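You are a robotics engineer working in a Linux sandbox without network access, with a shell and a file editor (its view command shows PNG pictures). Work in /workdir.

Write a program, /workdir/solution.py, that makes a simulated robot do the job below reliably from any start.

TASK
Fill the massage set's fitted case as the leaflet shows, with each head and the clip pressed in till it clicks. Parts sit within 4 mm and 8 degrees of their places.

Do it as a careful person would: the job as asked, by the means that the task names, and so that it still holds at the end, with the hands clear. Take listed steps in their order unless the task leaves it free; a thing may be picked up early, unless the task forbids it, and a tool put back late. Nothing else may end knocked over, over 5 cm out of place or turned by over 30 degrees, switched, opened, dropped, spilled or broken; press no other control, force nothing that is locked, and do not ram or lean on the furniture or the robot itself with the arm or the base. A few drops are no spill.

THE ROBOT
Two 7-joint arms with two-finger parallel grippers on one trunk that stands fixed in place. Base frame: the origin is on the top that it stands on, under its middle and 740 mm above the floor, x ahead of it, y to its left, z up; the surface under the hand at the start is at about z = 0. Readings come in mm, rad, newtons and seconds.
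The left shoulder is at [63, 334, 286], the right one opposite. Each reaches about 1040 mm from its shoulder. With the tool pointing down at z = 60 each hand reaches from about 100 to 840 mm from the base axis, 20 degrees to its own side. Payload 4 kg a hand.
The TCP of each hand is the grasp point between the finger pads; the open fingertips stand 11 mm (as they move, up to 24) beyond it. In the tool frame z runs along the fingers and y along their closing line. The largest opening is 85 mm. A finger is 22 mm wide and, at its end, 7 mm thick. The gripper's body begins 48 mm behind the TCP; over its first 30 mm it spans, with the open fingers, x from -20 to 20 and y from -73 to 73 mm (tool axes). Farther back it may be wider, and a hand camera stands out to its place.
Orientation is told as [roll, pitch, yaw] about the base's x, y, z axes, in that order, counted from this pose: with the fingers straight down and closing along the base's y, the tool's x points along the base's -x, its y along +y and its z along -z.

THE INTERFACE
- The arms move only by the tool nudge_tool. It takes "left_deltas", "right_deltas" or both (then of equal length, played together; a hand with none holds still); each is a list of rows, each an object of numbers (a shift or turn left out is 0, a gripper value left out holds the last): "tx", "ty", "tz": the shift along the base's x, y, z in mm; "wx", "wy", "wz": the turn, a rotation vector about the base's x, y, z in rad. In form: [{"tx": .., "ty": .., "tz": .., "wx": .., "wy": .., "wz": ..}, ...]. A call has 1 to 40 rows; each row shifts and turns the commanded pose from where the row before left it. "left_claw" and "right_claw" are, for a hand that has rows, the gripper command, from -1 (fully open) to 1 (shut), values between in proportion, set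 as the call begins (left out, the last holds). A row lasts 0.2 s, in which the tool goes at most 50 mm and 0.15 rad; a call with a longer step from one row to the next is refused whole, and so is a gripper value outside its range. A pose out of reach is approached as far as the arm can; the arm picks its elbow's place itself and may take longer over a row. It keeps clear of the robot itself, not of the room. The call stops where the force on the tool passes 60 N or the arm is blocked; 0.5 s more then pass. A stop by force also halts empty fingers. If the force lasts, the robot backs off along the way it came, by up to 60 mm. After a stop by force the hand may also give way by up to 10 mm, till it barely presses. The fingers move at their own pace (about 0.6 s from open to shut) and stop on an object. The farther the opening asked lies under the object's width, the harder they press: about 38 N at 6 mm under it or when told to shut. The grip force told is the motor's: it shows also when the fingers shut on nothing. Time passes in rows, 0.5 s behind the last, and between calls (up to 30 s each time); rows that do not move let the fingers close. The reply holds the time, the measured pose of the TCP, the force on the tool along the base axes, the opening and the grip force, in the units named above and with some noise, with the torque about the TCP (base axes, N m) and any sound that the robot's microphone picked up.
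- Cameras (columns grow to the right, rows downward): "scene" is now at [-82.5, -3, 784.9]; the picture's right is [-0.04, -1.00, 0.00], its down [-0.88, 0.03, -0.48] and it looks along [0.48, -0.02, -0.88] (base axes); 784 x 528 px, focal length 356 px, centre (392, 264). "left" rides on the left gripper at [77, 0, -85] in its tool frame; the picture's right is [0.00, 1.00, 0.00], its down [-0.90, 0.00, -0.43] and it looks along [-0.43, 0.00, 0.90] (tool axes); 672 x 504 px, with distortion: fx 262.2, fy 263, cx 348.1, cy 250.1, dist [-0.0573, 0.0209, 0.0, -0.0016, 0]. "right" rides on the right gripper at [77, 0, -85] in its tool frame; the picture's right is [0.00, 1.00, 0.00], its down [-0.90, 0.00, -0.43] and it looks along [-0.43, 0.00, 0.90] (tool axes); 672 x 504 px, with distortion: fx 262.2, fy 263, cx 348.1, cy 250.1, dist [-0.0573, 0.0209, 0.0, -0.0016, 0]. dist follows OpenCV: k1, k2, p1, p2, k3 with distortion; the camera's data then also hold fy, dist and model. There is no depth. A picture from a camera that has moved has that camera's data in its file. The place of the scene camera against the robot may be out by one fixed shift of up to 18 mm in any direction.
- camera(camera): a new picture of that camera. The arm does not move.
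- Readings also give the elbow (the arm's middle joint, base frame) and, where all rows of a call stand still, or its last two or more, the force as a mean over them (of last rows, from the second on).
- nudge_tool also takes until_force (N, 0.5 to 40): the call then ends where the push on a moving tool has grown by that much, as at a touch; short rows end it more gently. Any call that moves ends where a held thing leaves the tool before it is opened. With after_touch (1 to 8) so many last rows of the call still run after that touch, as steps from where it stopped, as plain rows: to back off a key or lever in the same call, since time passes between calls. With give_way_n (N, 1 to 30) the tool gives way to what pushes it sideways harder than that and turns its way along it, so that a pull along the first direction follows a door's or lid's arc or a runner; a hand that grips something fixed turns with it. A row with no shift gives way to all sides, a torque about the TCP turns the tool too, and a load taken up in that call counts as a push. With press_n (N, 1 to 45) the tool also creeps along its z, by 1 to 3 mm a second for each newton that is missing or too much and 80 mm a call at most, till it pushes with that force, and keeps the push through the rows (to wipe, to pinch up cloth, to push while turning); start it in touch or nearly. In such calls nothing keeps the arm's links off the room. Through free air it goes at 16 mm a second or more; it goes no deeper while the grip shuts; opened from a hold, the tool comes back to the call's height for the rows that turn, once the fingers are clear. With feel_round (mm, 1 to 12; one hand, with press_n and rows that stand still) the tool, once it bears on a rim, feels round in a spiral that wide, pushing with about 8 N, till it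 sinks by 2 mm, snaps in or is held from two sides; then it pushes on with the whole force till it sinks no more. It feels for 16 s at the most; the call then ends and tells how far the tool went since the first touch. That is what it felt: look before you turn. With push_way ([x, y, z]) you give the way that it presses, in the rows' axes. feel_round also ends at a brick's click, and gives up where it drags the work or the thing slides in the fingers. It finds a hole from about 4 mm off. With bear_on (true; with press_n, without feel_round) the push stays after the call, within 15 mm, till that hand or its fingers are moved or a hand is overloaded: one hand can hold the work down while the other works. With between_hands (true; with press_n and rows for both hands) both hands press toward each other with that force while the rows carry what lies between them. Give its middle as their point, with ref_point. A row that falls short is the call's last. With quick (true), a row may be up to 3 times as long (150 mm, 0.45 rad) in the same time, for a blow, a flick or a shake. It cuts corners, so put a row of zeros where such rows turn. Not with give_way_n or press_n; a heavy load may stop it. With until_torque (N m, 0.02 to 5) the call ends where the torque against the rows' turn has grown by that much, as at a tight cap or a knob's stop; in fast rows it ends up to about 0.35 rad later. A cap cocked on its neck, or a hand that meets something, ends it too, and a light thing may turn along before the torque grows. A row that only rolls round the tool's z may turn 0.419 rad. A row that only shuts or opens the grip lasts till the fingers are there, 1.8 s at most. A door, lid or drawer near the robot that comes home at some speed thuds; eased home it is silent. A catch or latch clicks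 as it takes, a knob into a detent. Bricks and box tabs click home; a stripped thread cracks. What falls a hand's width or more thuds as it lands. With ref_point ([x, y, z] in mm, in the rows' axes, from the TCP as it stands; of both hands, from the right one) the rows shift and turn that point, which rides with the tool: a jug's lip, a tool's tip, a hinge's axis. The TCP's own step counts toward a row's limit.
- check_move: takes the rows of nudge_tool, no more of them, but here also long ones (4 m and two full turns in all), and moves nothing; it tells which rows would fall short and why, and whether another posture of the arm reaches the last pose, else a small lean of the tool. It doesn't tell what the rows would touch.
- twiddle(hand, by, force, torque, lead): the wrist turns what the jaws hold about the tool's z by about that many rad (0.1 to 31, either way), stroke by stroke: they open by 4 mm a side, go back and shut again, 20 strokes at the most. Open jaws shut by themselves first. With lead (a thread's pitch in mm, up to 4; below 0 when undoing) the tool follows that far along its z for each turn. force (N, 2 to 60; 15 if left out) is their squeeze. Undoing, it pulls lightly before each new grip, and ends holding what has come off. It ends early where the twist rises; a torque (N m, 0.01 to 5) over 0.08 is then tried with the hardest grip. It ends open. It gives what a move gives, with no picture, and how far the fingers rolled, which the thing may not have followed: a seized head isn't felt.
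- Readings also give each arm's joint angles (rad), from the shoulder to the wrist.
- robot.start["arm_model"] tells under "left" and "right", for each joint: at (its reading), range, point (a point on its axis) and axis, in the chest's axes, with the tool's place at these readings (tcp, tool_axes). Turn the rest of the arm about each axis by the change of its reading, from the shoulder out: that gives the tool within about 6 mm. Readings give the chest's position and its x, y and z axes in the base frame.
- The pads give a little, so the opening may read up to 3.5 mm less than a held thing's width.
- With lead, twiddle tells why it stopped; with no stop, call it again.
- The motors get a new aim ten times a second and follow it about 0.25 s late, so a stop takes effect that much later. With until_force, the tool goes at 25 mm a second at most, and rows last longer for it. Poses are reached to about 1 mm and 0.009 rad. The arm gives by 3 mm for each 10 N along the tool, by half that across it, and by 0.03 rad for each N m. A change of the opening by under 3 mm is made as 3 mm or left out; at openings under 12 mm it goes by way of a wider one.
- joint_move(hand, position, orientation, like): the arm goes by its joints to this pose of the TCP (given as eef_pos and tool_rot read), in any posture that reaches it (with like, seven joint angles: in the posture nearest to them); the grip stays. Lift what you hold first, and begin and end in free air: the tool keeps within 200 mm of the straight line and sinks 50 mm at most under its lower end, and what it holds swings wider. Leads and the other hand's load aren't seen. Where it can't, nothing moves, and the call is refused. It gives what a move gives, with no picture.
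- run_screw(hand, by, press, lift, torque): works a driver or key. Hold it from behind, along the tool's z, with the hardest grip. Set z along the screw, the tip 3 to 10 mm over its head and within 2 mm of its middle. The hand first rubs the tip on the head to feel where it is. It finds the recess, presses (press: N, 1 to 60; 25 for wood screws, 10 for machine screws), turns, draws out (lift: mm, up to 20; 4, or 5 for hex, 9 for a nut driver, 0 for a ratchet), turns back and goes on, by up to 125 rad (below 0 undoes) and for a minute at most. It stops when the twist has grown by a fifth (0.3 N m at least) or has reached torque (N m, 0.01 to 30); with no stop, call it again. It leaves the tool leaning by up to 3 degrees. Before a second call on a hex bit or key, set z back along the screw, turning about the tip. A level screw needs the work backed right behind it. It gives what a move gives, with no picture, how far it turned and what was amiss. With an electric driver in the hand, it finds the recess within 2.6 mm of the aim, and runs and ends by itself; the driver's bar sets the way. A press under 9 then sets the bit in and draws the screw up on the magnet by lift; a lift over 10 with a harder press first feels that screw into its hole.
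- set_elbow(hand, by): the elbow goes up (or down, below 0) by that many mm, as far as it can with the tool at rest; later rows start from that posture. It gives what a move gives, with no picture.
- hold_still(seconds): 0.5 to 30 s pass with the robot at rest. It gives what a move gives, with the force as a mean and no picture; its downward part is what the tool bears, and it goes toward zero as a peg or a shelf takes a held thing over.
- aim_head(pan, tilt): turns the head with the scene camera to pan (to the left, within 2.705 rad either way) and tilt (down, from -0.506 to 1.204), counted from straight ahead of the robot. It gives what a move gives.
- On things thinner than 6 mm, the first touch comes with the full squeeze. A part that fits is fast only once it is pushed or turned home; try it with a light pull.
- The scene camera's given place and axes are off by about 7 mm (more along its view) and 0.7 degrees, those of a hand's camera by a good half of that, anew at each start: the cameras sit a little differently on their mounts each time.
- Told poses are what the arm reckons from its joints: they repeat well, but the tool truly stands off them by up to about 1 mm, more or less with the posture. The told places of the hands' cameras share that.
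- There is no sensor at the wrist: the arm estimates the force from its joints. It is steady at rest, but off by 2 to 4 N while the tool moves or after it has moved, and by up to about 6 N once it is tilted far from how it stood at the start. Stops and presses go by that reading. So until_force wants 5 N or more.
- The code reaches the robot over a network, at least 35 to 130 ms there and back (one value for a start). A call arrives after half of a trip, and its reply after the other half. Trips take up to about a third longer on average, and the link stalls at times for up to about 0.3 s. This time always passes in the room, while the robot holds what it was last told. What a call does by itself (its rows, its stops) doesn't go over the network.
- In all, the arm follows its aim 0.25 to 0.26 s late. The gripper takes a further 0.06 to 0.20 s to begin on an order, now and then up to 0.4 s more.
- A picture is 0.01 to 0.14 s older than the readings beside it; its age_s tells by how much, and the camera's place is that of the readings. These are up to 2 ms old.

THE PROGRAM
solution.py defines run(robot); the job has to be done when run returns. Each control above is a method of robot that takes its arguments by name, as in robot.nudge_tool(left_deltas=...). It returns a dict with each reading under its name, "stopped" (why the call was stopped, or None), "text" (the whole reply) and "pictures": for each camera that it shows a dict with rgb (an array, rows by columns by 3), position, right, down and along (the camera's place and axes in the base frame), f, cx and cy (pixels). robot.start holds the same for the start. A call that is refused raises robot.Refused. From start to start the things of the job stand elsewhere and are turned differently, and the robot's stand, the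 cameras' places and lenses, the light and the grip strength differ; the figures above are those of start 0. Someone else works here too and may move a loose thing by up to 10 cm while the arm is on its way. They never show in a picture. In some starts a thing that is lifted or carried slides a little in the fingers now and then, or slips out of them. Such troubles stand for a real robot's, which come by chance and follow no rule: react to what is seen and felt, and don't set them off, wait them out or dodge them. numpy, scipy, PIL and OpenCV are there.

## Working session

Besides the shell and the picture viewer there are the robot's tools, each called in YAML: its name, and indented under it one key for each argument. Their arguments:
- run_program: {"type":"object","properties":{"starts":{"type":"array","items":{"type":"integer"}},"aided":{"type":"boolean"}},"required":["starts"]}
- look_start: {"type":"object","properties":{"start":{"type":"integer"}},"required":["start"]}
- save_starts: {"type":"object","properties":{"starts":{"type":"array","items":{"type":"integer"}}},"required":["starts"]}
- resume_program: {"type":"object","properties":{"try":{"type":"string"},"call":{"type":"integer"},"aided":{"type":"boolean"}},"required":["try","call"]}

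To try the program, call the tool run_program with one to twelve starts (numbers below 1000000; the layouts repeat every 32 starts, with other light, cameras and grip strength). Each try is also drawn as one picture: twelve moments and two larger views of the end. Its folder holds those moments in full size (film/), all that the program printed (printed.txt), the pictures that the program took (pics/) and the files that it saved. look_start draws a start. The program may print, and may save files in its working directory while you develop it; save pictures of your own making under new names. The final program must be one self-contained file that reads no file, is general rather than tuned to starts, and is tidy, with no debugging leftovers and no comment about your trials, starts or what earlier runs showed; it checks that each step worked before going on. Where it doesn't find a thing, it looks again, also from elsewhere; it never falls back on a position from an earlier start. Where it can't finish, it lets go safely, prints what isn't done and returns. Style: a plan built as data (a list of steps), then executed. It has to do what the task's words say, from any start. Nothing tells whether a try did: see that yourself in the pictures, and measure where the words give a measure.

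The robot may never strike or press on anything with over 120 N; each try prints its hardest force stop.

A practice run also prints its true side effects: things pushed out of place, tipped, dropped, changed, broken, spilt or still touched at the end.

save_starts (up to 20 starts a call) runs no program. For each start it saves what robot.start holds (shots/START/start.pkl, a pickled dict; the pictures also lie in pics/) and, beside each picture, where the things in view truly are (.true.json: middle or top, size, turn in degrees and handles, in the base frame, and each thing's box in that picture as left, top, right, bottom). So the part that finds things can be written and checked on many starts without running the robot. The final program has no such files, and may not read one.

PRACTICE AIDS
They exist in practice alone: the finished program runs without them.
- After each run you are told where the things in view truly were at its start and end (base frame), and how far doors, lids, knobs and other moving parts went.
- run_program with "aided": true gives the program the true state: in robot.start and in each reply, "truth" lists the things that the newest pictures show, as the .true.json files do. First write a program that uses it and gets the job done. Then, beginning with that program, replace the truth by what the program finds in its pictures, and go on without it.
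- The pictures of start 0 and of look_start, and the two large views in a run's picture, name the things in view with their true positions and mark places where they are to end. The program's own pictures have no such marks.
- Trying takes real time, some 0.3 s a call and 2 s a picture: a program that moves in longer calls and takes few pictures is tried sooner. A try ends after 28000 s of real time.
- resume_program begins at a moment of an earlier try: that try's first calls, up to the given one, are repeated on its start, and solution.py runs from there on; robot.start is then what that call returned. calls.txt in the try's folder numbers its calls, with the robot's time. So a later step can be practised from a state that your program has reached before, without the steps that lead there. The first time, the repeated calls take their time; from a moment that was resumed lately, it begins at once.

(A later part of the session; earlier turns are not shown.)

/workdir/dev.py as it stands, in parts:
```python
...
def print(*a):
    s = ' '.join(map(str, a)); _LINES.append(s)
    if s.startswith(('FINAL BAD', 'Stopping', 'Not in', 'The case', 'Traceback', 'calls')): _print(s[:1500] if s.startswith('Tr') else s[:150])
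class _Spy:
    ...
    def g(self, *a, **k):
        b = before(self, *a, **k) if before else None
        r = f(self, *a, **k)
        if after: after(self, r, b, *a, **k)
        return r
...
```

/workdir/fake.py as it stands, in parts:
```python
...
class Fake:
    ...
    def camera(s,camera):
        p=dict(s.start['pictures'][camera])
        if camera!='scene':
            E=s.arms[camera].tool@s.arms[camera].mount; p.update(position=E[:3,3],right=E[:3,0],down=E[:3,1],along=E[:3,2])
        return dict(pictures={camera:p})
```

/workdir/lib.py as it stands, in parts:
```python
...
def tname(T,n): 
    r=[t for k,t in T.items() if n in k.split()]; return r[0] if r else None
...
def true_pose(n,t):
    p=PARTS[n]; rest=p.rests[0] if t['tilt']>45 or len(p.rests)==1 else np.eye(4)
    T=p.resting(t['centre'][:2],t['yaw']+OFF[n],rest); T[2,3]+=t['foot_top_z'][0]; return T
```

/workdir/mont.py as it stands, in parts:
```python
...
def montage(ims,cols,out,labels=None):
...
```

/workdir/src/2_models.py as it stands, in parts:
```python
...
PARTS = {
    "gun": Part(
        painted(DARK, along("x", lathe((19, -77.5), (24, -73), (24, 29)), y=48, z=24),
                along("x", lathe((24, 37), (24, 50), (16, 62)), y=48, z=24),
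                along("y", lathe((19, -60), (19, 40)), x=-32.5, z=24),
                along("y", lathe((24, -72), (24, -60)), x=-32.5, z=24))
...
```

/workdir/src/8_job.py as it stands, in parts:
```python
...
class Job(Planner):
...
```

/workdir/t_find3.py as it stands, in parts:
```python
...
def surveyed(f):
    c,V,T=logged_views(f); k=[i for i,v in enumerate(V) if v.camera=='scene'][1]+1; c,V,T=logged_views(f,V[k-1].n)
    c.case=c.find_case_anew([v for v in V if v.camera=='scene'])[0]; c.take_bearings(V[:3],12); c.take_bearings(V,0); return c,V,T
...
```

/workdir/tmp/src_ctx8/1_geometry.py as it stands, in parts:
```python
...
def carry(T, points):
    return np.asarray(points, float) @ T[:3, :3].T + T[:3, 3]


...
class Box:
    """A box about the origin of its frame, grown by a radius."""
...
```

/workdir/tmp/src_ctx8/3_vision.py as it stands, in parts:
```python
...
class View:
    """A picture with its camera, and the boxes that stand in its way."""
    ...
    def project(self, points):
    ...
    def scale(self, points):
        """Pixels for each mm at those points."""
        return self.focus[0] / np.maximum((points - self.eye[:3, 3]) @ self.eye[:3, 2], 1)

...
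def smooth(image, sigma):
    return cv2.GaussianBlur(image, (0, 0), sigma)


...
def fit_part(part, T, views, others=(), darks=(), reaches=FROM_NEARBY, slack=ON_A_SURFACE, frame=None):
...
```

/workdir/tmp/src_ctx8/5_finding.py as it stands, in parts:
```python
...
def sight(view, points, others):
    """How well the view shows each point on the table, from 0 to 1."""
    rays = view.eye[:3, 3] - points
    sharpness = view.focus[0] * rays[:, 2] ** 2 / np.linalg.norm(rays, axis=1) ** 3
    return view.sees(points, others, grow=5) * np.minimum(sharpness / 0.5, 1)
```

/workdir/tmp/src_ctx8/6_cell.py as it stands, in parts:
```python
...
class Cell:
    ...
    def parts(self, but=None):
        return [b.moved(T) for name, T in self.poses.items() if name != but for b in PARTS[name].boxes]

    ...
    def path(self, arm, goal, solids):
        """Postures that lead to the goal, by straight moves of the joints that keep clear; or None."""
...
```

```bash
cd /workdir; cat src/6_cell.py; cat t_stock.py t_again.py
```

```text
# ---------------------------------------------------------------------------- moving about

TABLE = box((-300, 1200), (-1500, 1500), (-100, 0))
ROW_KEYS = ("tx", "ty", "tz", "wx", "wy", "wz")


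def rows_between(A, B, step):
    """Equal rows that take the tool from pose A to pose B, each `step` mm long at the most."""
    change = np.r_[B[:3, 3] - A[:3, 3], Rotation.from_matrix(B[:3, :3] @ A[:3, :3].T).as_rotvec()]
    count = int(max(np.linalg.norm(change[:3]) / step, np.linalg.norm(change[3:]) / 0.1)) + 1
    return [dict(zip(ROW_KEYS, (change / count).tolist()))] * count


def tucked(joints):
    """The posture with the same bearing and roll whose hand hangs high over the table."""
    return np.array([joints[0] + 0.7 * joints[2], 0.15, 0, 1.55, 0, 1.44, joints[6]])


class Cell:
    """The robot in its room: what is known to stand where, and moves that keep clear of it."""

    def __init__(self, robot):
        self.robot = robot
        self.arms = {side: Arm(side, robot.start) for side in ("left", "right")}
        self.fixes = {camera: np.eye(4) for camera in ("scene", *self.arms)}
        self.latest = {}  # the newest view of each camera
        self.case, self.poses = None, {}
        self.walls, self.leaflets = [], []
        self.clicked = False
        self.failed = []  # strokes that went wrong
        self.clutter = [box((-300, 1200), (-1500, 1500), (0, 90))]  # till the table has been looked over

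    def other(self, arm):
        return self.arms["right" if arm.side == "left" else "left"]

    def parts(self, but=None):
        return [b.moved(T) for name, T in self.poses.items() if name != but for b in PARTS[name].boxes]

    def darks(self, but=None):
        """The dark things, before which a dark outline does not show."""
        return [b.moved(self.case) for b in CASE_DARKS] + [
            b.moved(T) for name, T in self.poses.items() if name != but and DARK in PARTS[name].colours
            for b in PARTS[name].boxes]

    def place_of(self, name):
        return self.case @ PARTS[name].place

    def is_in_place(self, name):
        return within(self.poses[name], self.place_of(name), 9, 1)

    def over_case(self, point):
        return (np.abs(carry(inverse(self.case), point)) < CASE_BOX.half)[:2].all()

    def in_workplace(self, point):
        """Whether the point is on the table, and not among the things of the job to the right."""
        return point[0] > -60 and point[1] > self.case[1, 3] - 700

    def scenery(self):
        return self.walls + self.leaflets + [CASE_BOX.moved(self.case)]

    def solids(self, but=None):
        return [TABLE, *STAND, *self.scenery(), *self.clutter, *self.parts(but)]

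    def call(self, control, **arguments):
        try:
            reply = getattr(self.robot, control)(**arguments)
        except self.robot.Refused as refusal:
            raise Trouble(f"{control} was refused: {refusal}") from refusal
        if "left_eef_pos" in reply:
            for arm in self.arms.values():
                arm.read(reply)
        self.clicked |= any(sound in str(reply.get("heard")) for sound in ("snap", "click"))
        return reply

    def view(self, camera, picture):
        blockers = STAND + [b for arm in self.arms.values() for b in arm.boxes(arm.joints, arm.gap)]
        self.latest[camera] = View(picture, camera, self.fixes[camera], blockers)
        return self.latest[camera]

    def look(self, camera):
        return self.view(camera, self.call("camera", camera=camera)["pictures"][camera])

    def foresee(self, arm, tool):
        """The view that the arm's camera would have with the tool at that pose."""
        view = copy.copy(self.latest[arm.side])
        view.eye = tool @ arm.mount @ self.fixes[arm.side]
        view.blockers = STAND + [b.moved(tool) for b in hand_boxes(round(arm.gap))]
        return view

    def nudge(self, arm, rows, **options):
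        return self.call("nudge_tool", **{f"{arm.side}_deltas": rows}, **options)

    def set_fingers(self, arm, opening):
        """Opens or shuts the fingers and waits till they are there."""
        self.nudge(arm, [{}] * 5, **{f"{arm.side}_claw": float(np.clip(1 - 2 * opening / OPEN, -1, 1))})

    def slide(self, arm, target, step=30):
        """Moves the tool straight to the target through free air."""
        for _ in range(2):
            reply = self.nudge(arm, rows_between(arm.aim, target, step))
            distance, angle = apart(arm.tool, target)
            arm.aim = target if distance < 1.5 and angle < 1 and not reply["stopped"] else arm.tool
            if reply["stopped"]:
                raise Trouble(f"the {arm.side} hand was stopped: {reply['stopped']}")
            if arm.aim is target:
                return
        if distance > 3 or angle > 2:
            raise Trouble(f"the {arm.side} hand fell short by {distance:.0f} mm and {angle:.0f} degrees")

    def feel(self, arm, target, force=8, step=5):
        """Moves the tool straight towards the target till it touches something; tells whether it did."""
        way = unit(target[:3, 3] - arm.aim[:3, 3])
        touched = bool(self.nudge(arm, rows_between(arm.aim, target, step), until_force=force)["stopped"])
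        arm.aim = pose(touched * ((arm.tool - target)[:3, 3] @ way) * way) @ target
        return touched

    def room(self, arm, joints, solids):
        """How far the whole arm with its load stays from the solids, for each row of joint angles."""
        return np.minimum(arm.room(joints, solids) - 5, hand_room(arm.forward(joints)[0], arm.gap, solids, arm.load))

    def path(self, arm, goal, solids):
        """Postures that lead to the goal, by straight moves of the joints that keep clear; or None."""
        ends = np.array([arm.joints, goal])
        least = self.room(arm, ends, solids) - 2
        stops = [*ends, *map(tucked, ends), tucked(ends.mean(0))]
        for joints, tool in zip(ends, arm.forward(ends)[0]):
            for way in (shift(z=90), shift(-60, 0, 180), pose(-80 * tool[:3, 2])):
                raised, there = arm.solve(way @ tool, joints[None])
                stops += list(raised[there])
        scatter = np.random.default_rng(len(stops)).uniform(-1, 1, (14, 7)) * (0.8, 0.4, 0.5, 0.4, 0.5, 0.4, 1)
        stops = np.vstack([stops, tucked(ends.mean(0)) + scatter])
        usable = np.r_[True, True, (arm.leeway(stops[2:]) > 0.1) & (self.room(arm, stops[2:], solids) > 20)]
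        stops = stops[usable]

        def free(a, b):
            joints = np.linspace(a, b, int((np.abs(b - a) @ (24, 24, 16, 16, 12, 12, 5))) + 3)
            line = arm.forward(joints)[0][:, :3, 3]
            way = unit(line[-1] - line[0])
            if (np.linalg.norm(np.cross(line - line[0], way), axis=1).max() > 170
                    or line[:, 2].min() < min(line[0, 2], line[-1, 2]) - 35):
                return False
            away = np.linalg.norm(line[:, None] - arm.forward(ends)[0][:, :3, 3], axis=2)
            return (self.room(arm, joints, solids) >= np.minimum((least + 0.08 * away).min(1), 18)).all()

        queue, settled = [(0.0, [0])], set()
        while queue:
            cost, trail = heapq.heappop(queue)
            if trail[-1] in settled or (len(trail) > 1 and not free(*stops[trail[-2:]])):
                continue
            if trail[-1] == 1:
                return stops[trail[1:]]
            settled.add(trail[-1])
            for k in set(range(len(stops))) - settled:
                heapq.heappush(queue, (cost + 1 + np.abs(stops[k] - stops[trail[-1]]).max(), trail + [k]))
        return None

    def follow(self, arm, postures, splits=2):
        """Moves the joints straight from posture to posture; a move that is refused is tried in halves."""
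        for joints, tool in zip(postures, arm.forward(postures)[0]):
            try:
                reply = self.call("joint_move", hand=arm.side, position=tool[:3, 3].tolist(), like=joints.tolist(),
                                  orientation=Rotation.from_matrix((tool @ DOWN)[:3, :3]).as_euler("xyz").tolist())
            except Trouble:
                if not splits:
                    raise
                self.follow(arm, np.linspace(arm.joints, joints, 3)[1:], splits - 1)
                continue
            arm.aim = arm.tool if reply["stopped"] else tool
            if reply["stopped"] or apart(arm.tool, tool)[0] > 10:
                raise Trouble(f"the {arm.side} arm did not get through: {reply['stopped']}")

    def park(self, arm, keep_free):
        """Takes the arm to a high place, away from the boxes."""
        solids = self.solids() + self.other(arm).boxes()
        places = np.array([tucked(arm.joints)] * 60)
        places[:, [0, 1, 6]] = list(product(-arm.sign * np.array([-0.3, 0, 0.3, 0.6, 1.0]), (0.15, -0.2),
                                            (arm.joints[6], -2.4, -1.2, 0, 1.2, 2.4)))
        places[:, 5] -= places[:, 1] - 0.15
        room = self.room(arm, places, keep_free)
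        costs = np.abs(places - arm.joints) @ (1, 1, 0, 0, 0, 0, 1) + (40 - room) / 4
        for k in np.argsort(costs):
            if room[k] > 5 and self.room(arm, places[k:k + 1], solids)[0] > 20:
                postures = self.path(arm, places[k], solids)
                if postures is not None:
                    return self.follow(arm, postures)
        raise Trouble(f"the {arm.side} arm can't get out of the way")

    def travel(self, arm, goal, beyond=(), meeting=False):
        """Takes the arm to a posture. The other arm first makes way for it and for the postures beyond."""
        other, solids = self.other(arm), self.solids()
        ends = np.array([goal, *beyond])
        postures = None
        if meeting or self.room(arm, ends, other.boxes()).min() > 25:
            postures = self.path(arm, goal, solids + other.boxes())
        if postures is None and not meeting:
            alone = self.path(arm, goal, solids)
            if alone is not None:
                trail = np.vstack([arm.joints, alone, ends])
                trail = np.vstack([np.linspace(a, b, 4) for a, b in zip(trail, trail[1:])])
                self.park(other, [b for joints in trail for b in arm.boxes(joints, arm.gap, arm.load)])
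                postures = self.path(arm, goal, solids + other.boxes())
        if postures is None:
            raise Trouble(f"there is no free way for the {arm.side} arm")
        self.follow(arm, postures)

    def easiest(self, arm, tool, solids, room=15):
        """The most convenient posture for that pose of the tool as (cost, joints), or None."""
        postures = arm.postures(tool)
        if not len(postures):
            return None
        free = arm.room(postures, solids)
        costs = (0.3 * np.abs(postures - arm.joints).max(1) + 0.8 * np.abs(postures[:, 2]) + (40 - free) / 15
                 + 4 * np.maximum(0.3 - arm.leeway(postures), 0) + 4 * np.maximum(0.4 - np.abs(postures[:, 5]), 0))
        k = np.argmin(costs + 100 * (free < room))
        return (costs[k], postures[k]) if free[k] >= room else None

    def vantages(self, arm, tools):
        """Those of the tool's poses that the arm can safely take, each as (cost, joints, tool)."""
        solids = self.solids()
        for tool in tools:
            if hand_room([tool], arm.gap, solids, arm.load)[0] > 30:
                found = self.easiest(arm, tool, solids, 25)
                if found:
                    yield (*found, tool)

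    # ------------------------------------------------------------------------ getting to know the room

    def find_case_anew(self, views):
        """Finds the case in the views, or else with the head turned."""
        for k, pan in enumerate([None] * len(views) + [0, 0.4, -0.4]):
            if pan is not None:
                self.call("aim_head", pan=pan, tilt=1.1)
            view = views[k] if pan is None else self.look("scene")
            found = find_case(view, self.parts() if self.poses else ())
            if found.good(0.6, 120):
                return levelled(found.pose), view
        raise Trouble("the case is not in sight")

    def take_bearings(self, views, margin):
        """Calibrates the cameras on the case, then finds the leaflets and the walls."""
        self.case, fixes = calibrate(self.case, views)
        self.fixes.update(fixes)
        feet = find_leaflets(views, [b.frame @ inverse(LEAFLET_BOX.frame) for b in self.leaflets])
        self.leaflets = [Box(foot @ LEAFLET_BOX.frame, LEAFLET_BOX.half, margin) for foot in feet]
        back, left = find_walls(views, self.leaflets + [CASE_BOX.moved(self.case)])
        self.walls = [box((back - margin - 3, back + 900), (-1500, 1500), (0, 1500)),
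                      box((-500, 1500), (left - margin - 3, left + 900), (0, 1500))]

    def circle(self, arm, middle, heights, most):
        """Views of a place from up to four sides, from those heights in turn."""
        homeward = unit((arm.points[1] - middle) * (1, 1, 0))
        views, sides = [], [0, 1, 2, 3]
        while sides and len(views) < most:
            options = []
            for side, aside in product(sides, (0, 80, -80, 160, 240)):
                spot = middle + homeward * aside + (0, 0, heights[side % len(heights)])
                for cost, joints, _ in self.vantages(arm, [pose(spot) @ turn("z", 90 * side) @ DOWN]):
                    options.append((cost + abs(aside) / 50, side, joints))
            if not options:
                break
            _, side, joints = min(options, key=lambda option: option[0])
            sides.remove(side)
            with suppress(Trouble):
                self.travel(arm, joints)
                views.append(self.look(arm.side))
        return views

    def look_over(self, views, points, wanted, most):
        """Further views, each from where it adds most, till the points have been seen well enough."""
        others = self.leaflets + self.walls
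        lack = wanted - sum(sight(view, points, others) for view in views) * np.ones(len(points))
        tools = [shift(x, y, 260) @ turn("z", yaw) @ turn("y", -lean) @ DOWN for x, y, yaw, lean in
                 product(range(140, 620, 110), range(-660, 700, 120), range(0, 360, 90), (0, 20))]
        tools = [T for T in tools if np.linalg.norm(points - T[:3, 3], axis=1).min() < 400]
        options = [(arm, joints, sight(self.foresee(arm, tool), points, others)) for arm in self.arms.values()
                   for _, joints, tool in self.vantages(arm, [T for T in tools if T[1, 3] * arm.sign > -100])]
        more = []
        while options and len(more) < most:
            gains = [np.minimum(shown, np.maximum(lack, 0)) @ np.maximum(lack, 0)
                     / (6 + np.abs(joints - arm.joints).max()) for arm, joints, shown in options]
            if max(gains) < 0.001 * len(points):
                break
            arm, joints, _ = options.pop(int(np.argmax(gains)))
            with suppress(Trouble):
                self.travel(arm, joints)
                more.append(self.look(arm.side))
                lack -= sight(more[-1], points, others)
        return more

    def table_points(self):
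        """Points all over the free table, as far as the hands reach."""
        ys = np.arange(min(self.case[1, 3] - 620, -680), 800, 30)
        points = np.array(list(product(range(30, 760, 30), ys, [15])), float)
        return points[clearance(points[:, None], 0, self.scenery() + STAND) > 15]

    def survey(self):
        views = [self.view(camera, picture) for camera, picture in self.robot.start["pictures"].items()]
        self.case, view = self.find_case_anew(sorted(views, key=lambda view: view.camera != "scene"))
        views += [view] * (view not in views)
        self.take_bearings(views, margin=12)
        for arm in self.arms.values():
            views += self.circle(arm, self.case[:3, 3], (170, 240), most=4)
        self.take_bearings(views, margin=2)
        views += self.look_over(views, self.table_points(), wanted=2, most=8)
        views.append(self.look("scene"))
        self.take_bearings(views, margin=0)
        return views


# t_stock.py FOLDER : what take_stock makes of the logged survey
from t_find3 import *
def stocked(f):
    c,V,T=surveyed(f); j=Job(Replay(f)); j.case,j.fixes,j.walls,j.leaflets,j.latest=c.case,c.fixes,c.walls,c.leaflets,c.latest; j.arms=c.arms
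    j.survey=lambda:V; j.take_stock(); return j,V,T
def plan_view(j,V):
    S=Search(V,[]); num=den=0
    for v,cl in zip(V,S.clear):
        r=lay_out(v,list(cv2.split(show(v).astype(np.float32)))+[cl],0); num=num+np.dstack(r[:3])*r[3][...,None]; den=den+r[3][...,None]
    im=cv2.resize((num/(den+1e-3)).astype(np.uint8),None,fx=2,fy=2)
    for b,col in [(b,(0,0,255)) for b in j.clutter]+[(b,(0,255,0)) for b in j.parts()]+[(b,(255,0,0)) for b in j.scenery()]:
        q=(b.skin(5000)[:,:2]-(XS[0],YS[0]))/2; cv2.polylines(im,[cv2.convexHull(q[:,::-1].round().astype(np.int32))],True,col)
    return im[::-1,::-1]
if __name__=='__main__':
    ims=[]
    for f in sys.argv[1:]:
        j,V,T=stocked(f); print(f,'back',j.walls[0].frame[0,3]-j.walls[0].half[0],'left',j.walls[1].frame[1,3]-j.walls[1].half[1]); ims.append(plan_view(j,V))
    montage(ims,2,'tmp/a.png')
# t_again.py FOLDER name first last : search_for on the logged views
from lib import *
import pickle
def state(f,name,a,b):
    R=Replay(f); j=Job(R); rec=pickle.load(open(R.f+'/rec.pkl','rb')); V=[]; S=[]; T={}; T0={}
    end=min(n for n,k,_,r in R.log if k in('nudge_tool','check_move'))
    for i,(n,nm,kw,r) in enumerate(R.log):
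        if n>b: break
        if 'refused' in r: continue
        if 'left_eef_pos' in r:
            for arm in j.arms.values(): arm.read(r)
        for t in r.get('truth') or []: T[t['name']]=t; T0.setdefault(t['name'],t)
        if r.get('pictures') and (n<end-3 or n>=a):
            for cam,p in R.get(i)['pictures'].items(): v=j.view(cam,p); v.n=n; (V if n>=a else S).append(v)
    j.case=j.find_case_anew([v for v in S if v.camera=='scene'])[0]; j.take_bearings(S[:3],12); j.take_bearings(S,0)
    for v in V: v.eye=v.told@j.fixes[v.camera]
    for n,p in PARTS.items():
        t=tname(T,n)
        if n!=name and t: j.poses[n]=j.place_of(n) if np.linalg.norm(carry(j.place_of(n),p.middle)-t['centre'])<6 else true_pose(n,t)
    P0={}
    for n,p in PARTS.items():
        t=tname(T0,n)
        if t: P0[n]=true_pose(n,t)
    j.clutter=Search(S,j.scenery()+[b.moved(P) for n,P in P0.items() for b in PARTS[n].boxes]).clutter(); j.taken.add(name)
    return j,V,tname(T,name)
if __name__=='__main__':
    f,name,a=sys.argv[1],sys.argv[2],int(sys.argv[3]); j,V,t=state(f,name,a,max(map(int,sys.argv[4:]))); print(t); p=PARTS[name]; ims=[]
    for b in map(int,sys.argv[4:]):
        DEBUG.clear(); W=[v for v in V if v.n<=b]; t0=time.time(); w,T=j.search_for(name,W); print(b,'->',round(w,2),None if T is None else carry(T,p.middle),round(time.time()-t0),'s')
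        for s,g in DEBUG: print('   ',round(s,2),round(g.share,2),g.count,carry(g.pose,p.middle).round(),round(angle_between(g.pose[:3,2],UP)))
    P=true_pose(name,t)
    for Q in (T,P):
        ims+=[overlay(p,Q,v,size=320) for v in sorted(W,key=lambda v:-sight(v,carry(Q,p.middle)[None],())[0])[:6]]
    montage(ims,6,'tmp/a.png')
```

```bash
cd /workdir; cat src/2_models.py; cat lib.py; ls runs shots | head -220 | tr '\n' ' '
```

```text
# ---------------------------------------------------------------------------- the things

RIM, FOAM_TOP, FLOOR = 30.0, 28.0, 12.0  # the heights of the case's rim, its foam and its pockets' floors
# A piece's colour is a hue in degrees, DARK or WHITE. A METAL piece shows only by its outline,
# and a PLAIN one is not looked for.
DARK, WHITE, METAL, PLAIN = "dark", "white", "metal", "plain"
UPRIGHT, ON_ITS_SIDE, ON_EDGE, UPSIDE_DOWN = np.eye(4), turn("y", 90), turn("x", 90), turn("y", 180)


def lathe(*profile):
    """The convex solid got by turning the (radius, z) pairs about z."""
    a = np.linspace(0, 2 * np.pi, 32, endpoint=False)
    return np.vstack([np.c_[r * np.cos(a), r * np.sin(a), np.full(len(a), z)] for r, z in profile])


def block(x, y, z, rounding=0.0):
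    corners = np.array(list(product(x, y, z)), float)
    if not rounding:
        return corners
    outward = np.sign(corners - corners.mean(0))
    ways = unit(np.array([w for w in product((0, 1, 2), repeat=3) if any(w)], float))
    return (corners[:, None] + rounding * outward[:, None] * (ways - 1)).reshape(-1, 3)


def painted(colour, *solids):
    return [(solid, colour) for solid in solids]


@dataclass
class Grip:
    """A way to hold a part, in its frame: the pads close along `across` on the point `at`."""
    at: tuple
    across: tuple
    width: float
    depth: float  # how far the fingertips reach past that point
    rolls: bool = False  # round there, so that the fingers may come from any side
    cost: float = 0  # for a grip that is only second best


@dataclass
class Part:
    """A part in its own frame: z points up as it sits in the case, from its lowest point."""
    pieces: list  # convex solids with their colours, the most telling one first
    place: np.ndarray  # in the case's frame
    turns: int  # how many turns about z look the same; 0 if it is round
    top_grips: list  # from above when it is upright
    side_grips: list = field(default_factory=list)  # when it lies on its side
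    rests: list = field(default_factory=lambda: [UPRIGHT])  # how it can lie, the usual way first
    tops: list = field(default_factory=list)  # where a fingertip feels whether it is right down

    def __post_init__(self):
        self.cloud = np.vstack([solid for solid, _ in self.pieces])
        self.middle = (self.cloud.min(0) + self.cloud.max(0)) / 2
        self.size = np.linalg.norm(self.cloud - self.middle, axis=1).max()
        self.boxes = [box(*zip(solid.min(0), solid.max(0))) for solid, _ in self.pieces]
        self.skin = np.vstack([b.skin(14) for b in self.boxes])
        self.colours = list(dict.fromkeys(c for _, c in self.pieces if c not in (METAL, PLAIN)))

    def resting(self, xy, yaw, rest, level=0.0):
        """Its pose with the middle over xy, lying on a surface at that level."""
        T = turn("z", yaw) @ rest @ pose(-self.middle)
        return shift(xy[0], xy[1], level - carry(T, self.cloud)[:, 2].min()) @ T

    def alike(self, T):
        """The poses that look the same as T."""
        n = self.turns or 8
        return [T @ turn("z", 360 * k / n) for k in range(n)]


def head(hole, colour, tilt, width, solids, breadth=None):
    """A head that is round, or else `width` thick and `breadth` wide; it lies tilted by `tilt`."""
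    stem = lathe((8.6, 0), (10, 1.4), (10, 31))
    length = max(solid[:, 2].max() for solid in solids)
    return Part(painted(colour, stem, *solids), shift(-153 + 51 * hole, 82, FLOOR) @ turn("z", 90),
                turns=2 if breadth else 0,
                top_grips=[Grip((0, 0, 44), (1, 0, 0), width, 14)],
                side_grips=[Grip((0, 0, 10), (0, 1, 0), 20, 11, rolls=True),
                            Grip((0, 0, 10), (1, 0, 0), 20, 11, rolls=True),
                            Grip((0, 0, 43), (0, 1, 0), breadth or width, 9, rolls=not breadth, cost=5),
                            Grip((0, 0, length / 2), (0, 0, 1), length, 9, cost=6)],
                rests=[turn("y", 90 - tilt), UPRIGHT, ON_EDGE if breadth else UPSIDE_DOWN])


def along(axis, solid, x=0, y=0, z=0):
    """A turned solid laid along x or y."""
    return carry(shift(x, y, z) @ (turn("y", 90) if axis == "x" else turn("x", -90)), solid)


PRONG = lathe((6, 38), (6, 59), (2.8, 66))
PARTS = {
    "gun": Part(
        painted(DARK, along("x", lathe((19, -77.5), (24, -73), (24, 29)), y=48, z=24),
                along("x", lathe((24, 37), (24, 50), (16, 62)), y=48, z=24),
                along("y", lathe((19, -60), (19, 40)), x=-32.5, z=24),
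                along("y", lathe((24, -72), (24, -60)), x=-32.5, z=24))
        + painted(94, along("x", lathe((24, 29), (24, 37)), y=48, z=24))
        + painted(METAL, along("x", lathe((12, 62), (12, 77.5)), y=48, z=24)),
        shift(-80.7, -28, FLOOR), 1,  # 1 mm back, as only its rear end is tapered
        top_grips=[Grip((-32.5, 7, 24), (1, 0, 0), 38, 5, rolls=True),
                   Grip((3, 48, 24), (0, 1, 0), 48, 5, rolls=True)],
        tops=[(-60, 48, 48), (45, 48, 48), (-32.5, -66, 48)]),
    "clip": Part(
        painted(178, block((-10, 10), (-41, 41), (45, 54)), block((-10, 10), (-41, -33), (0, 54)),
                block((-10, 10), (33, 41), (0, 54))),
        shift(-112.1, -45, FLOOR) @ turn("z", 90), 2,
        top_grips=[Grip((0, 0, 50), (1, 0, 0), 20, 3)],
        side_grips=[Grip((0, -37, 16), (0, 1, 0), 8, 7), Grip((0, 37, 16), (0, 1, 0), 8, 7),
                    Grip((0, 0, 49.5), (0, 0, 1), 9, 7, cost=1),
                    Grip((0, -37, 16), (1, 0, 0), 20, 7, cost=1), Grip((0, 37, 16), (1, 0, 0), 20, 7, cost=1)],
        rests=[ON_ITS_SIDE, UPRIGHT, UPSIDE_DOWN, ON_EDGE]),
    "ball": head(0, DARK, 12, 38, [lathe(*[(19 * np.sin(a), 47 - 19 * np.cos(a))
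                                           for a in np.linspace(0.1, 3.1, 18)])]),
    "flat": head(1, 218, 12, 36, [lathe((11, 30), (18, 37), (18, 50), (16, 52))]),
    "bullet": head(2, 23, 0, 24, [lathe((12, 30), (12, 46), (10.7, 53), (8, 60), (2, 68))]),
    "fork": head(3, 103, -2.5, 18, [block((-9, 9), (-18, 18), (30, 44), 4), PRONG + (0, 12, 0),
                                    PRONG - (0, 12, 0)], breadth=36),
    "cushion": head(4, 2, 0, 35, [lathe((11, 30), (17.5, 35), (17.5, 42)), lathe((15, 42), (15, 46)),
                                  lathe((17.5, 46), (17.5, 53), (8, 58))]),
    "wedge": head(5, 46, 0, 22, [np.vstack([block((-11, 11), (-11, 11), (30, 30)),
                                            block((-11, 11), (-17, 17), (36, 47)),
                                            block((-2, 2), (-17, 17), (66, 66))])], breadth=34),
    "dome": head(6, 270, 9, 30, [lathe((11, 30), (15, 34), (15, 44), (7, 51))]),
    "battery": Part(
        painted(DARK, block((-17.25, 17.25), (-46, 46), (0, 35), 6)), shift(41, -49, FLOOR), 2,
        top_grips=[Grip((0, y, 27), (1, 0, 0), 35, 8, cost=abs(y) / 6) for y in (0, -20, 20)],
        tops=[(0, -33, 35), (0, 33, 35)]),
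    "charger": Part(
        painted(WHITE, block((-22.5, 22.5), (-14.5, 14.5), (0, 45), 3))
        + painted(METAL, *[lathe((2, 45), (2, 64)) + (x, 0, 0) for x in (-9.5, 9.5)]),
        shift(125, -78, FLOOR), 2,
        top_grips=[Grip((0, 0, 35), (0, 1, 0), 29, 12), Grip((0, 0, 35), (1, 0, 0), 45, 12)],
        side_grips=[Grip((0, 0, 9), (0, 1, 0), 29, 9), Grip((0, 0, 9), (1, 0, 0), 45, 9)],
        rests=[UPRIGHT, ON_EDGE, ON_ITS_SIDE], tops=[(0, 0, 64)]),
    "bottle": Part(
        painted(25, lathe((16, 43), (16, 47), (10, 59)), lathe((16, 0), (16, 13)))
        + painted(DARK, lathe((9.7, 59), (9.7, 75))) + painted(PLAIN, lathe((16, 13), (16, 43))),
        shift(125, -5, FLOOR), 0,
        top_grips=[Grip((0, 0, 38), (1, 0, 0), 32, 14)],
        side_grips=[Grip((0, 0, 10), (0, 1, 0), 32, 10, rolls=True)],
        rests=[UPRIGHT, ON_ITS_SIDE], tops=[(0, 0, 75)]),
}


def rectangle(x, y, width, height):
    return np.array([(-1, -1), (1, -1), (1, 1), (-1, 1)]) * (width / 2, height / 2) + (x, y)


def circle(x, y, radius):
    a = np.linspace(0, 2 * np.pi, 24, endpoint=False)
    return np.c_[x + radius * np.cos(a), y + radius * np.sin(a)]


# The light foam's outline and its dark pockets, in the case's frame.
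FOAM = rectangle(0, 0, 372, 222)
POCKETS = [circle(-153 + 51 * k, 82, 10.4) for k in range(7)] + [
    np.array([(-159, -5.5), (-137.7, -5.5), (-137.7, -101.6), (-86.6, -101.6), (-86.6, -5.5),
              (-0.5, -5.5), (-0.5, 45.6), (-159, 45.6)]),
    rectangle(41, -49.1, 38.2, 95.2), rectangle(125.1, -78.1, 48.1, 32), circle(125.1, -5, 17.2),
    rectangle(-149.2, -45.1, 9.2, 21.2), rectangle(-75.1, -45.1, 9.2, 21.2)]
CASE_BOX = box((-190, 190), (-115, 115), (0, RIM))
CASE_DARKS = [box(*zip(patch.min(0), patch.max(0)), (FOAM_TOP - 1, FOAM_TOP))
              for patch in (*POCKETS[:7], POCKETS[7][1:5], POCKETS[7][[0, 6]], *POCKETS[8:])]
CASE_DARKS += [box((s * 186, s * 190), (-115, 115), (0, RIM)) for s in (-1, 1)]
CASE_DARKS += [box((-190, 190), (s * 111, s * 115), (0, RIM)) for s in (-1, 1)]


def foam_edges():
    """Points on the foam's edges, and the ways from them into the foam."""
    points, ways = [], []
    for corners, side in [(FOAM, -1)] + [(pocket, 1) for pocket in POCKETS]:
        for a, b in zip(corners, np.roll(corners, -1, 0)):
            length = np.linalg.norm(b - a)
            shares = np.linspace(3 / length, 1 - 3 / length, int(length / 6) + 1) if length > 7 else [0.5]
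            for share in shares:
                points.append((*(a + share * (b - a)), FOAM_TOP))
                ways.append((side * (b[1] - a[1]) / length, side * (a[0] - b[0]) / length, 0))
    return np.array(points), np.array(ways)


FOAM_EDGES = foam_edges()

# A leaflet's face leans back from its foot, which lies along y; its stand is behind it.
LEAN = turn("y", 27)
LEAFLET_BOX = box((0, 130), (-212, 212), (0, 300)).moved(LEAN)
_RUN = np.linspace(-0.92, 0.92, 16)
LEAFLET_EDGES = (
    carry(LEAN, [(0, 210 * y, 148.5 * (1 + z)) for t in _RUN for y, z in ((t, -1), (t, 1), (-1, t), (1, t))]),
    carry(LEAN, [(0, 0, 1), (0, 0, -1), (0, 1, 0), (0, -1, 0)] * len(_RUN)))


import glob,pickle,time,sys
exec(compile(''.join(open(f).read() for f in sorted(glob.glob('/workdir/src/[0-9]*.py'))),'solution','exec'))
from mont import montage
from truth import truth
np.set_printoptions(precision=2,suppress=True,linewidth=200)
OFF=dict(ball=180,flat=180,bullet=180,cushion=180,dome=180,fork=270,wedge=270,clip=270,gun=0,battery=0,charger=0,bottle=0)
def tname(T,n): 
    r=[t for k,t in T.items() if n in k.split()]; return r[0] if r else None
def start(s): return pickle.load(open(f'/workdir/shots/{s}/start.pkl','rb'))
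def show(v): return np.clip(v.rgb[...,::-1]**.7*160,0,255).astype(np.uint8).copy()
def overlay(part,T,v,z=4,size=400,others=()):
    e=part_edges(part,T,v,2.5,others); c=v.project(carry(T,part.middle)); z=min(z,size/2.3/part.size/v.scale(carry(T,part.middle)))
    M=np.array([[z,0,size/2-c[0]*z],[0,z,size/2-c[1]*z]]); im=cv2.warpAffine(show(v),M,(size,size),flags=cv2.INTER_CUBIC)
    for q,m in zip(v.project(e.points),e.matched()): cv2.circle(im,tuple(np.round(M@[*q,1]).astype(int)),1,(255,255,255) if m else (255,0,255),-1)
    return im
def start_views(s):
    st=start(s); arms=[Arm(h,st) for h in('left','right')]; B=STAND+[b for a in arms for b in a.boxes()]
    return [View(st['pictures'][c],c,np.eye(4),B) for c in('scene','left','right')]
def yawof(T): return np.degrees(np.arctan2(T[1,0],T[0,0]))
import cv2 as _cv
class Replay:
    """Feeds a logged run back to the program."""
    class Refused(Exception): pass
    def __init__(s,folder):
        s.f=glob.glob(f'/workdir/runs/{folder}*')[0]; s.log=pickle.load(open(s.f+'/log.pkl','rb')); s.i=0; fs=sorted((f for f in glob.glob(s.f+'/pics/*.png') if '/000_' not in f),key=lambda f:int(f.split('/')[-1].split('_')[0])); s.files=dict(zip([n for n,a,k,r in s.log if a=='camera'][::-1],fs[::-1])); s.start=s.get(0); s.truth={}; s.n=0
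    def get(s,i):
        n,name,kw,r=s.log[i]; r=dict(r)
        if 'refused' in r: raise s.Refused(r['refused'])
        if 'pictures' in r: r['pictures']={c:dict(p,rgb=_cv.imread(s.files[n] if n else f'{s.f}/pics/000_{c}.png')[...,::-1]) for c,p in r['pictures'].items()}
        return r
    def __getattr__(s,name):
        def f(**kw):
            s.i+=1; s.n=s.i
            if s.i>=len(s.log) or s.log[s.i][1]!=name: raise SystemExit(f'replay differs at {s.i}: {name}')
            return s.get(s.i)
        return f
def logged_views(folder,upto=10**9):
    """A Cell and all views of a run (uncalibrated), with the last truth seen for each thing."""
    R=Replay(folder); c=Cell(R); V=[]; T={}
    for i,(n,name,kw,r) in enumerate(R.log):
        if n>upto: break
        if 'refused' in r: continue
        r=R.get(i)
        if 'left_eef_pos' in r:
            for a in c.arms.values(): a.read(r)
        for t in r.get('truth') or []: T[t['name']]=t
        for cam,p in r.get('pictures',{}).items(): V.append(c.view(cam,p)); V[-1].n=n
    return c,V,T
def calibrated(folder,upto=10**9):
    """Cell, views (dict by call number) calibrated on the survey, and the truth per call."""
    f=glob.glob(f'/workdir/runs/{folder}*')[0]
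    c,V,T=logged_views(folder,upto); log=pickle.load(open(f+'/log.pkl','rb'))
    end=min([n for n,a,k,r in log if a=='nudge_tool']+[10**9])
    S=[v for v in V if v.n<end]
    c.case=levelled(find_case(V[0] if V[0].camera=='scene' else [v for v in V if v.camera=='scene'][0]).pose)
    for _ in range(2): c.case,fx=calibrate(c.case,S)
    for v in V: v.eye=v.told@fx[v.camera]
    c.fixes.update(fx)
    return c,{v.n:v for v in V},{n:{t['name']:t for t in r.get('truth') or []} for n,a,k,r in log}
def true_pose(n,t):
    p=PARTS[n]; rest=p.rests[0] if t['tilt']>45 or len(p.rests)==1 else np.eye(4)
    T=p.resting(t['centre'][:2],t['yaw']+OFF[n],rest); T[2,3]+=t['foot_top_z'][0]; return T
runs: 002_start1 004_start1 005_start1 006_start1 007_start1 008_start1 009_start1 010_start0 010_start4 010_start8 011_start1 012_start1 012_start2 013_start1 013_start2 014_start1 015_start0 015_start3 015_start4 015_start5 015_start6 015_start7 016_start3 016_start4 016_start5 016_start6 016_start7 016_start8 017_start1 017_start10 017_start14 017_start17 017_start2 017_start4 017_start8 017_start9 018_start10 018_start11 018_start12 018_start14 018_start2 018_start21 018_start9 019_start11 019_start13 019_start15 019_start16 019_start18 019_start19 019_start20 020_start19 020_start32 020_start45 020_start47 020_start48 020_start50 021_start35 021_start37 021_start38 021_start39 021_start43 021_start52 022_start33 022_start34 022_start36 022_start38 022_start40 022_start41 023_start40 023_start42 023_start44 024_start46 024_start49 024_start51 024_start53 024_start66 024_start72 025_start65 025_start67 025_start70 025_start75 026_start64 026_start68 026_start69 026_start71 026_start73 026_start74 027_start76 027_start77 027_start78 027_start79 027_start80 027_start81 028_start77 028_start82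 028_start83 028_start84 028_start85 029_start77 030_start22 030_start23 030_start24 030_start25 030_start26 031_start100 031_start55 031_start96 031_start97 031_start98 031_start99 032_start101 032_start102 032_start54 032_start56 032_start57 032_start58 033_start103 033_start104  shots: 0 1 10 11 12 13 14 15 16 17 18 19 2 20 21 3 4 5 6 7 8 9 
```

```bash
cd /workdir; cat t_find3.py; cat tmp/ch1.py; for f in runs/*; do [ -f $f/log.pkl ] && echo -n "$(basename $f):$(ls $f/pics | wc -l) "; done; df -h . | tail -1
```

```text
from lib import *
def surveyed(f):
    c,V,T=logged_views(f); k=[i for i,v in enumerate(V) if v.camera=='scene'][1]+1; c,V,T=logged_views(f,V[k-1].n)
    c.case=c.find_case_anew([v for v in V if v.camera=='scene'])[0]; c.take_bearings(V[:3],12); c.take_bearings(V,0); return c,V,T
if __name__=='__main__':
  ims=[]
  for f in sys.argv[1:]:
    c,V,T=surveyed(f); tc=T['fitted case']; print(f,'case',c.case[:2,3]-tc['centre'][:2],round(yaw_of(c.case)-tc['yaw'],2),{k:untwist(v)*[1,1,1,1e3,1e3,1e3] for k,v in c.fixes.items()})
    0 and print(np.array([(fit_case(c.case,[v]).pose-c.case)[:2,3] for v in V]).T)
    t0=time.time(); S=Search(V,c.scenery()); out=[]
    for n,p in PARTS.items():
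        DEBUG.clear(); P=S.find(p,p.rests[:2]); P=P[1]; t=tname(T,n); sc=' '.join(f'{a:.2f}/{f.share:.2f}' for a,f in sorted(DEBUG,key=lambda d:-d[0]*d[1].share)[:2])
        if P is None: out.append(f'{n} NONE{"" if t else "(unseen)"} {sc}')
        else:
            e=np.linalg.norm(carry(P,p.middle)[:2]-t['centre'][:2]) if t else -1; c.poses[n]=P
            out.append(f'{n} {"BAD" if e>10 or e<0 or (P[2,2]>.9)!=(p.rests[0][2,2]>.9) else ""}{e:.1f} {sc}')
    C=Search(V,c.parts()+c.scenery()).clutter()
    print(round(time.time()-t0),'s',' | '.join(out),flush=True)
    num=den=0
    for v,cl in zip(V,S.clear):
        r=lay_out(v,list(cv2.split(show(v).astype(np.float32)))+[cl],15); num=num+np.dstack(r[:3])*r[3][...,None]; den=den+r[3][...,None]
    im=cv2.resize((num/(den+1e-3)).astype(np.uint8),None,fx=2,fy=2)
    for b,col in [(b,(0,0,255)) for b in C]+[(b,(0,255,0)) for b in c.parts()]:
        q=(b.skin(500)[:,:2]-(XS[0],YS[0]))/2; cv2.polylines(im,[cv2.convexHull(q[:,::-1].round().astype(np.int32))],True,col)
    ims.append(im[::-1,::-1])
  montage(ims,2,'tmp/a.png')
import sys; sys.path.insert(0,'/workdir')
from lib import *
f=sys.argv[1]; c,V,T=calibrated(f); p=PARTS['charger']
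t=next(tname(T[n],'charger') for n in sorted(T) if tname(T[n],'charger')); P=true_pose('charger',t); m=carry(P,p.middle); ims=[]; lab=[]
for n,v in V.items():
    s=sight(v,m[None],())[0]
    if s>0.1 and (n<40 or n>int(sys.argv[2])):
        q=v.project(m); z=3; M=np.array([[z,0,110-q[0]*z],[0,z,110-q[1]*z]])
        ims+=[cv2.warpAffine(show(v),M,(220,220)),cv2.warpAffine((v.mask(WHITE)*255).astype(np.uint8),M,(220,220))]; g=fit_part(p,P,[v]); lab+=[f'{n} {v.camera} {s:.2f}',f'{g.share:.2f} {g.count}']
print(len(ims)//2); montage(ims[:32],8,'tmp/a.png',lab)
010_start0:40 010_start4:40 010_start8:40 011_start1:128 012_start1:44 012_start2:60 013_start1:190 013_start2:176 015_start0:234 015_start3:120 015_start4:310 015_start5:496 015_start6:90 015_start7:202 016_start3:228 016_start5:236 016_start6:218 016_start7:216 016_start8:336 017_start1:248 017_start17:240 017_start4:208 017_start8:246 018_start10:246 018_start11:82 018_start12:228 018_start14:320 018_start2:266 018_start21:294 018_start9:224 019_start11:436 019_start13:558 019_start15:348 019_start19:348 019_start20:434 020_start19:214 020_start32:224 020_start45:250 020_start47:210 020_start48:226 020_start50:212 021_start35:212 021_start37:224 021_start38:220 021_start39:214 021_start43:236 021_start52:228 022_start33:208 022_start34:180 022_start36:226 022_start38:210 022_start40:196 022_start41:262 023_start40:546 023_start42:432 023_start44:446 024_start46:230 024_start49:270 024_start51:206 024_start53:206 024_start66:210 024_start72:242 025_start65:396 025_start67:710 025_start70:630 025_start75:600 026_start64:210 026_start68:224 026_start69:228 026_start71:242 026_start73:206 026_start74:212 027_start76:216 027_start77:158 027_start78:292 027_start79:228 027_start80:206 027_start81:206 028_start77:216 028_start82:234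 028_start83:212 028_start84:210 028_start85:208 029_start77:162 031_start100:224 031_start55:232 031_start96:250 031_start97:244 031_start98:270 031_start99:206 032_start101:228 032_start102:254 032_start54:210 032_start56:204 032_start57:240 032_start58:226 033_start103:522 033_start104:520 /dev/vda        252G  8.0G   74G  10% /
```

```bash
cd /workdir; mkdir -p tmp/surv; cat > tmp/mksurv.py <<'E'
import sys,os; sys.path.insert(0,'/workdir')
from t_find3 import *
seen=set()
fs=[f.split('/')[-2] for f in sorted(glob.glob('/workdir/runs/0[23]*/log.pkl'))][::-1]
for f in fs[int(sys.argv[1])::2]:
    o=f'tmp/surv/{f}.pkl'
    if os.path.exists(o): continue
    try:
        c,V,T=surveyed(f)
        t=tname(T,'charger')
        if t is None or len(V)<10: print(f,'skip',len(V)); continue
        pickle.dump(dict(case=c.case,walls=[(b.frame,b.half) for b in c.walls],leaflets=[(b.frame,b.half) for b in c.leaflets],T=T,
            V=[dict(camera=v.camera,told=v.told,eye=v.eye,focus=v.focus,centre=v.centre,bend=v.bend,rgb=v.rgb.astype(np.float16),n=v.n,blockers=[(b.frame,b.half) for b in v.blockers]) for v in V]),open(o,'wb'))
        print(f,len(V),flush=True)
    except Exception as e: print(f,'ERR',repr(e))
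E
grep -n "class Box" -A32 src/1_geometry.py; (OMP_NUM_THREADS=1 python tmp/mksurv.py 0 > tmp/mk0.txt 2>&1 & OMP_NUM_THREADS=1 python tmp/mksurv.py 1 > tmp/mk1.txt 2>&1; wait); cat tmp/mk0.txt tmp/mk1.txt | tr '\n' ';'
```

```text
Shell command timed out.
Tool interaction exceeded 880.0 seconds.
```

```bash

```

```text
(no output)
```

```bash
cd /workdir; pgrep -af mksurv; free -m; cat tmp/mk0.txt tmp/mk1.txt | tr '\n' ';'; ls tmp/surv | wc -l; du -sh tmp/surv
```

```text
               total        used        free      shared  buff/cache   available
Mem:            3984         326        3709          13         144        3658
Swap:              0           0           0
033_start104 20;032_start58 20;032_start56 20;032_start102 20;031_start99 20;031_start97 20;031_start55 20;[ WARN:0@152.543] global loadsave.cpp:275 findDecoder imread_('/workdir/runs/029_start77/pics/000_scene.png'): can't open/read file: check file path/integrity;029_start77 ERR TypeError("'NoneType' object is not subscriptable");028_start84 20;028_start82 20;027_start81 20;027_start79 20;027_start77 20;026_start74 20;026_start71 20;026_start68 20;033_start103 20;032_start57 20;032_start54 20;032_start101 20;031_start98 20;031_start96 20;031_start100 20;028_start85 20;028_start83 20;028_start77 20;027_start80 20;027_start78 20;027_start76 20;026_start73 20;026_start69 20;30
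1.2G	tmp/surv
```

```bash
cd /workdir; grep -n "class Box" -A12 src/1_geometry.py; cat > sv.py <<'E'
from lib import *
def load(f):
    d=pickle.load(open(f'/workdir/tmp/surv/{f}.pkl','rb')); V=[]
    for w in d['V']:
        v=View.__new__(View); v.__dict__.update(w); v.blockers=[Box(*b) for b in w['blockers']]; v.rgb=w['rgb'].astype(np.float32); v.grey=smooth(v.rgb.mean(2),0.6); V.append(v)
    j=Job.__new__(Job); j.case=d['case']; j.walls=[Box(*b) for b in d['walls']]; j.leaflets=[Box(*b) for b in d['leaflets']]; j.poses={}; j.taken=set(); j.clutter=[]
    for n in PARTS:
        t=tname(d['T'],n)
        if t and n!='charger': j.poses[n]=true_pose(n,t)
    return j,V,true_pose('charger',tname(d['T'],'charger'))
ALL=sorted(f.split('/')[-1][:-4] for f in glob.glob('/workdir/tmp/surv/*.pkl'))
E
cat > tmp/ch2.py <<'E'
import sys; sys.path.insert(0,'/workdir')
from sv import *
p=PARTS['charger']; ims=[]; lab=[]
for f in sys.argv[1:]:
    j,V,P=load(f); m=carry(P,p.middle)
    for v in sorted(V,key=lambda v:-sight(v,m[None],j.parts())[0])[:4]:
        q=v.project(m); z=220/130/v.scale(m); M=np.array([[z,0,110-q[0]*z],[0,z,110-q[1]*z]])
        ims+=[cv2.warpAffine(np.clip((v.rgb[...,::-1]-0.5)*280,0,255).astype(np.uint8),M,(220,220),flags=cv2.INTER_CUBIC)]; g=fit_part(p,P,[v]); lab+=[f'{f[9:]} {v.camera[0]} {sight(v,m[None],j.parts())[0]:.2f} {g.share:.2f}']
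montage(ims,8,'tmp/a.png',lab)
E
timeout 300 python tmp/ch2.py 033_start103 033_start104 032_start57 032_start54 031_start98 031_start96 028_start85 028_start83 027_start80 027_start78
```

```text
105:class Box:
106-    """A box about the origin of its frame, grown by a radius."""
107-    frame: np.ndarray
108-    half: np.ndarray
109-    radius: float = 0.0
110-
111-    def moved(self, T):
112-        return Box(T @ self.frame, self.half, self.radius)
113-
114-    def distance(self, points):
115-        beyond = np.abs((points - self.frame[:3, 3]) @ self.frame[:3, :3]) - self.half
116-        x, y, z = np.moveaxis(beyond, -1, 0)
117-        outside = np.sqrt(np.maximum(x, 0) ** 2 + np.maximum(y, 0) ** 2 + np.maximum(z, 0) ** 2)
```

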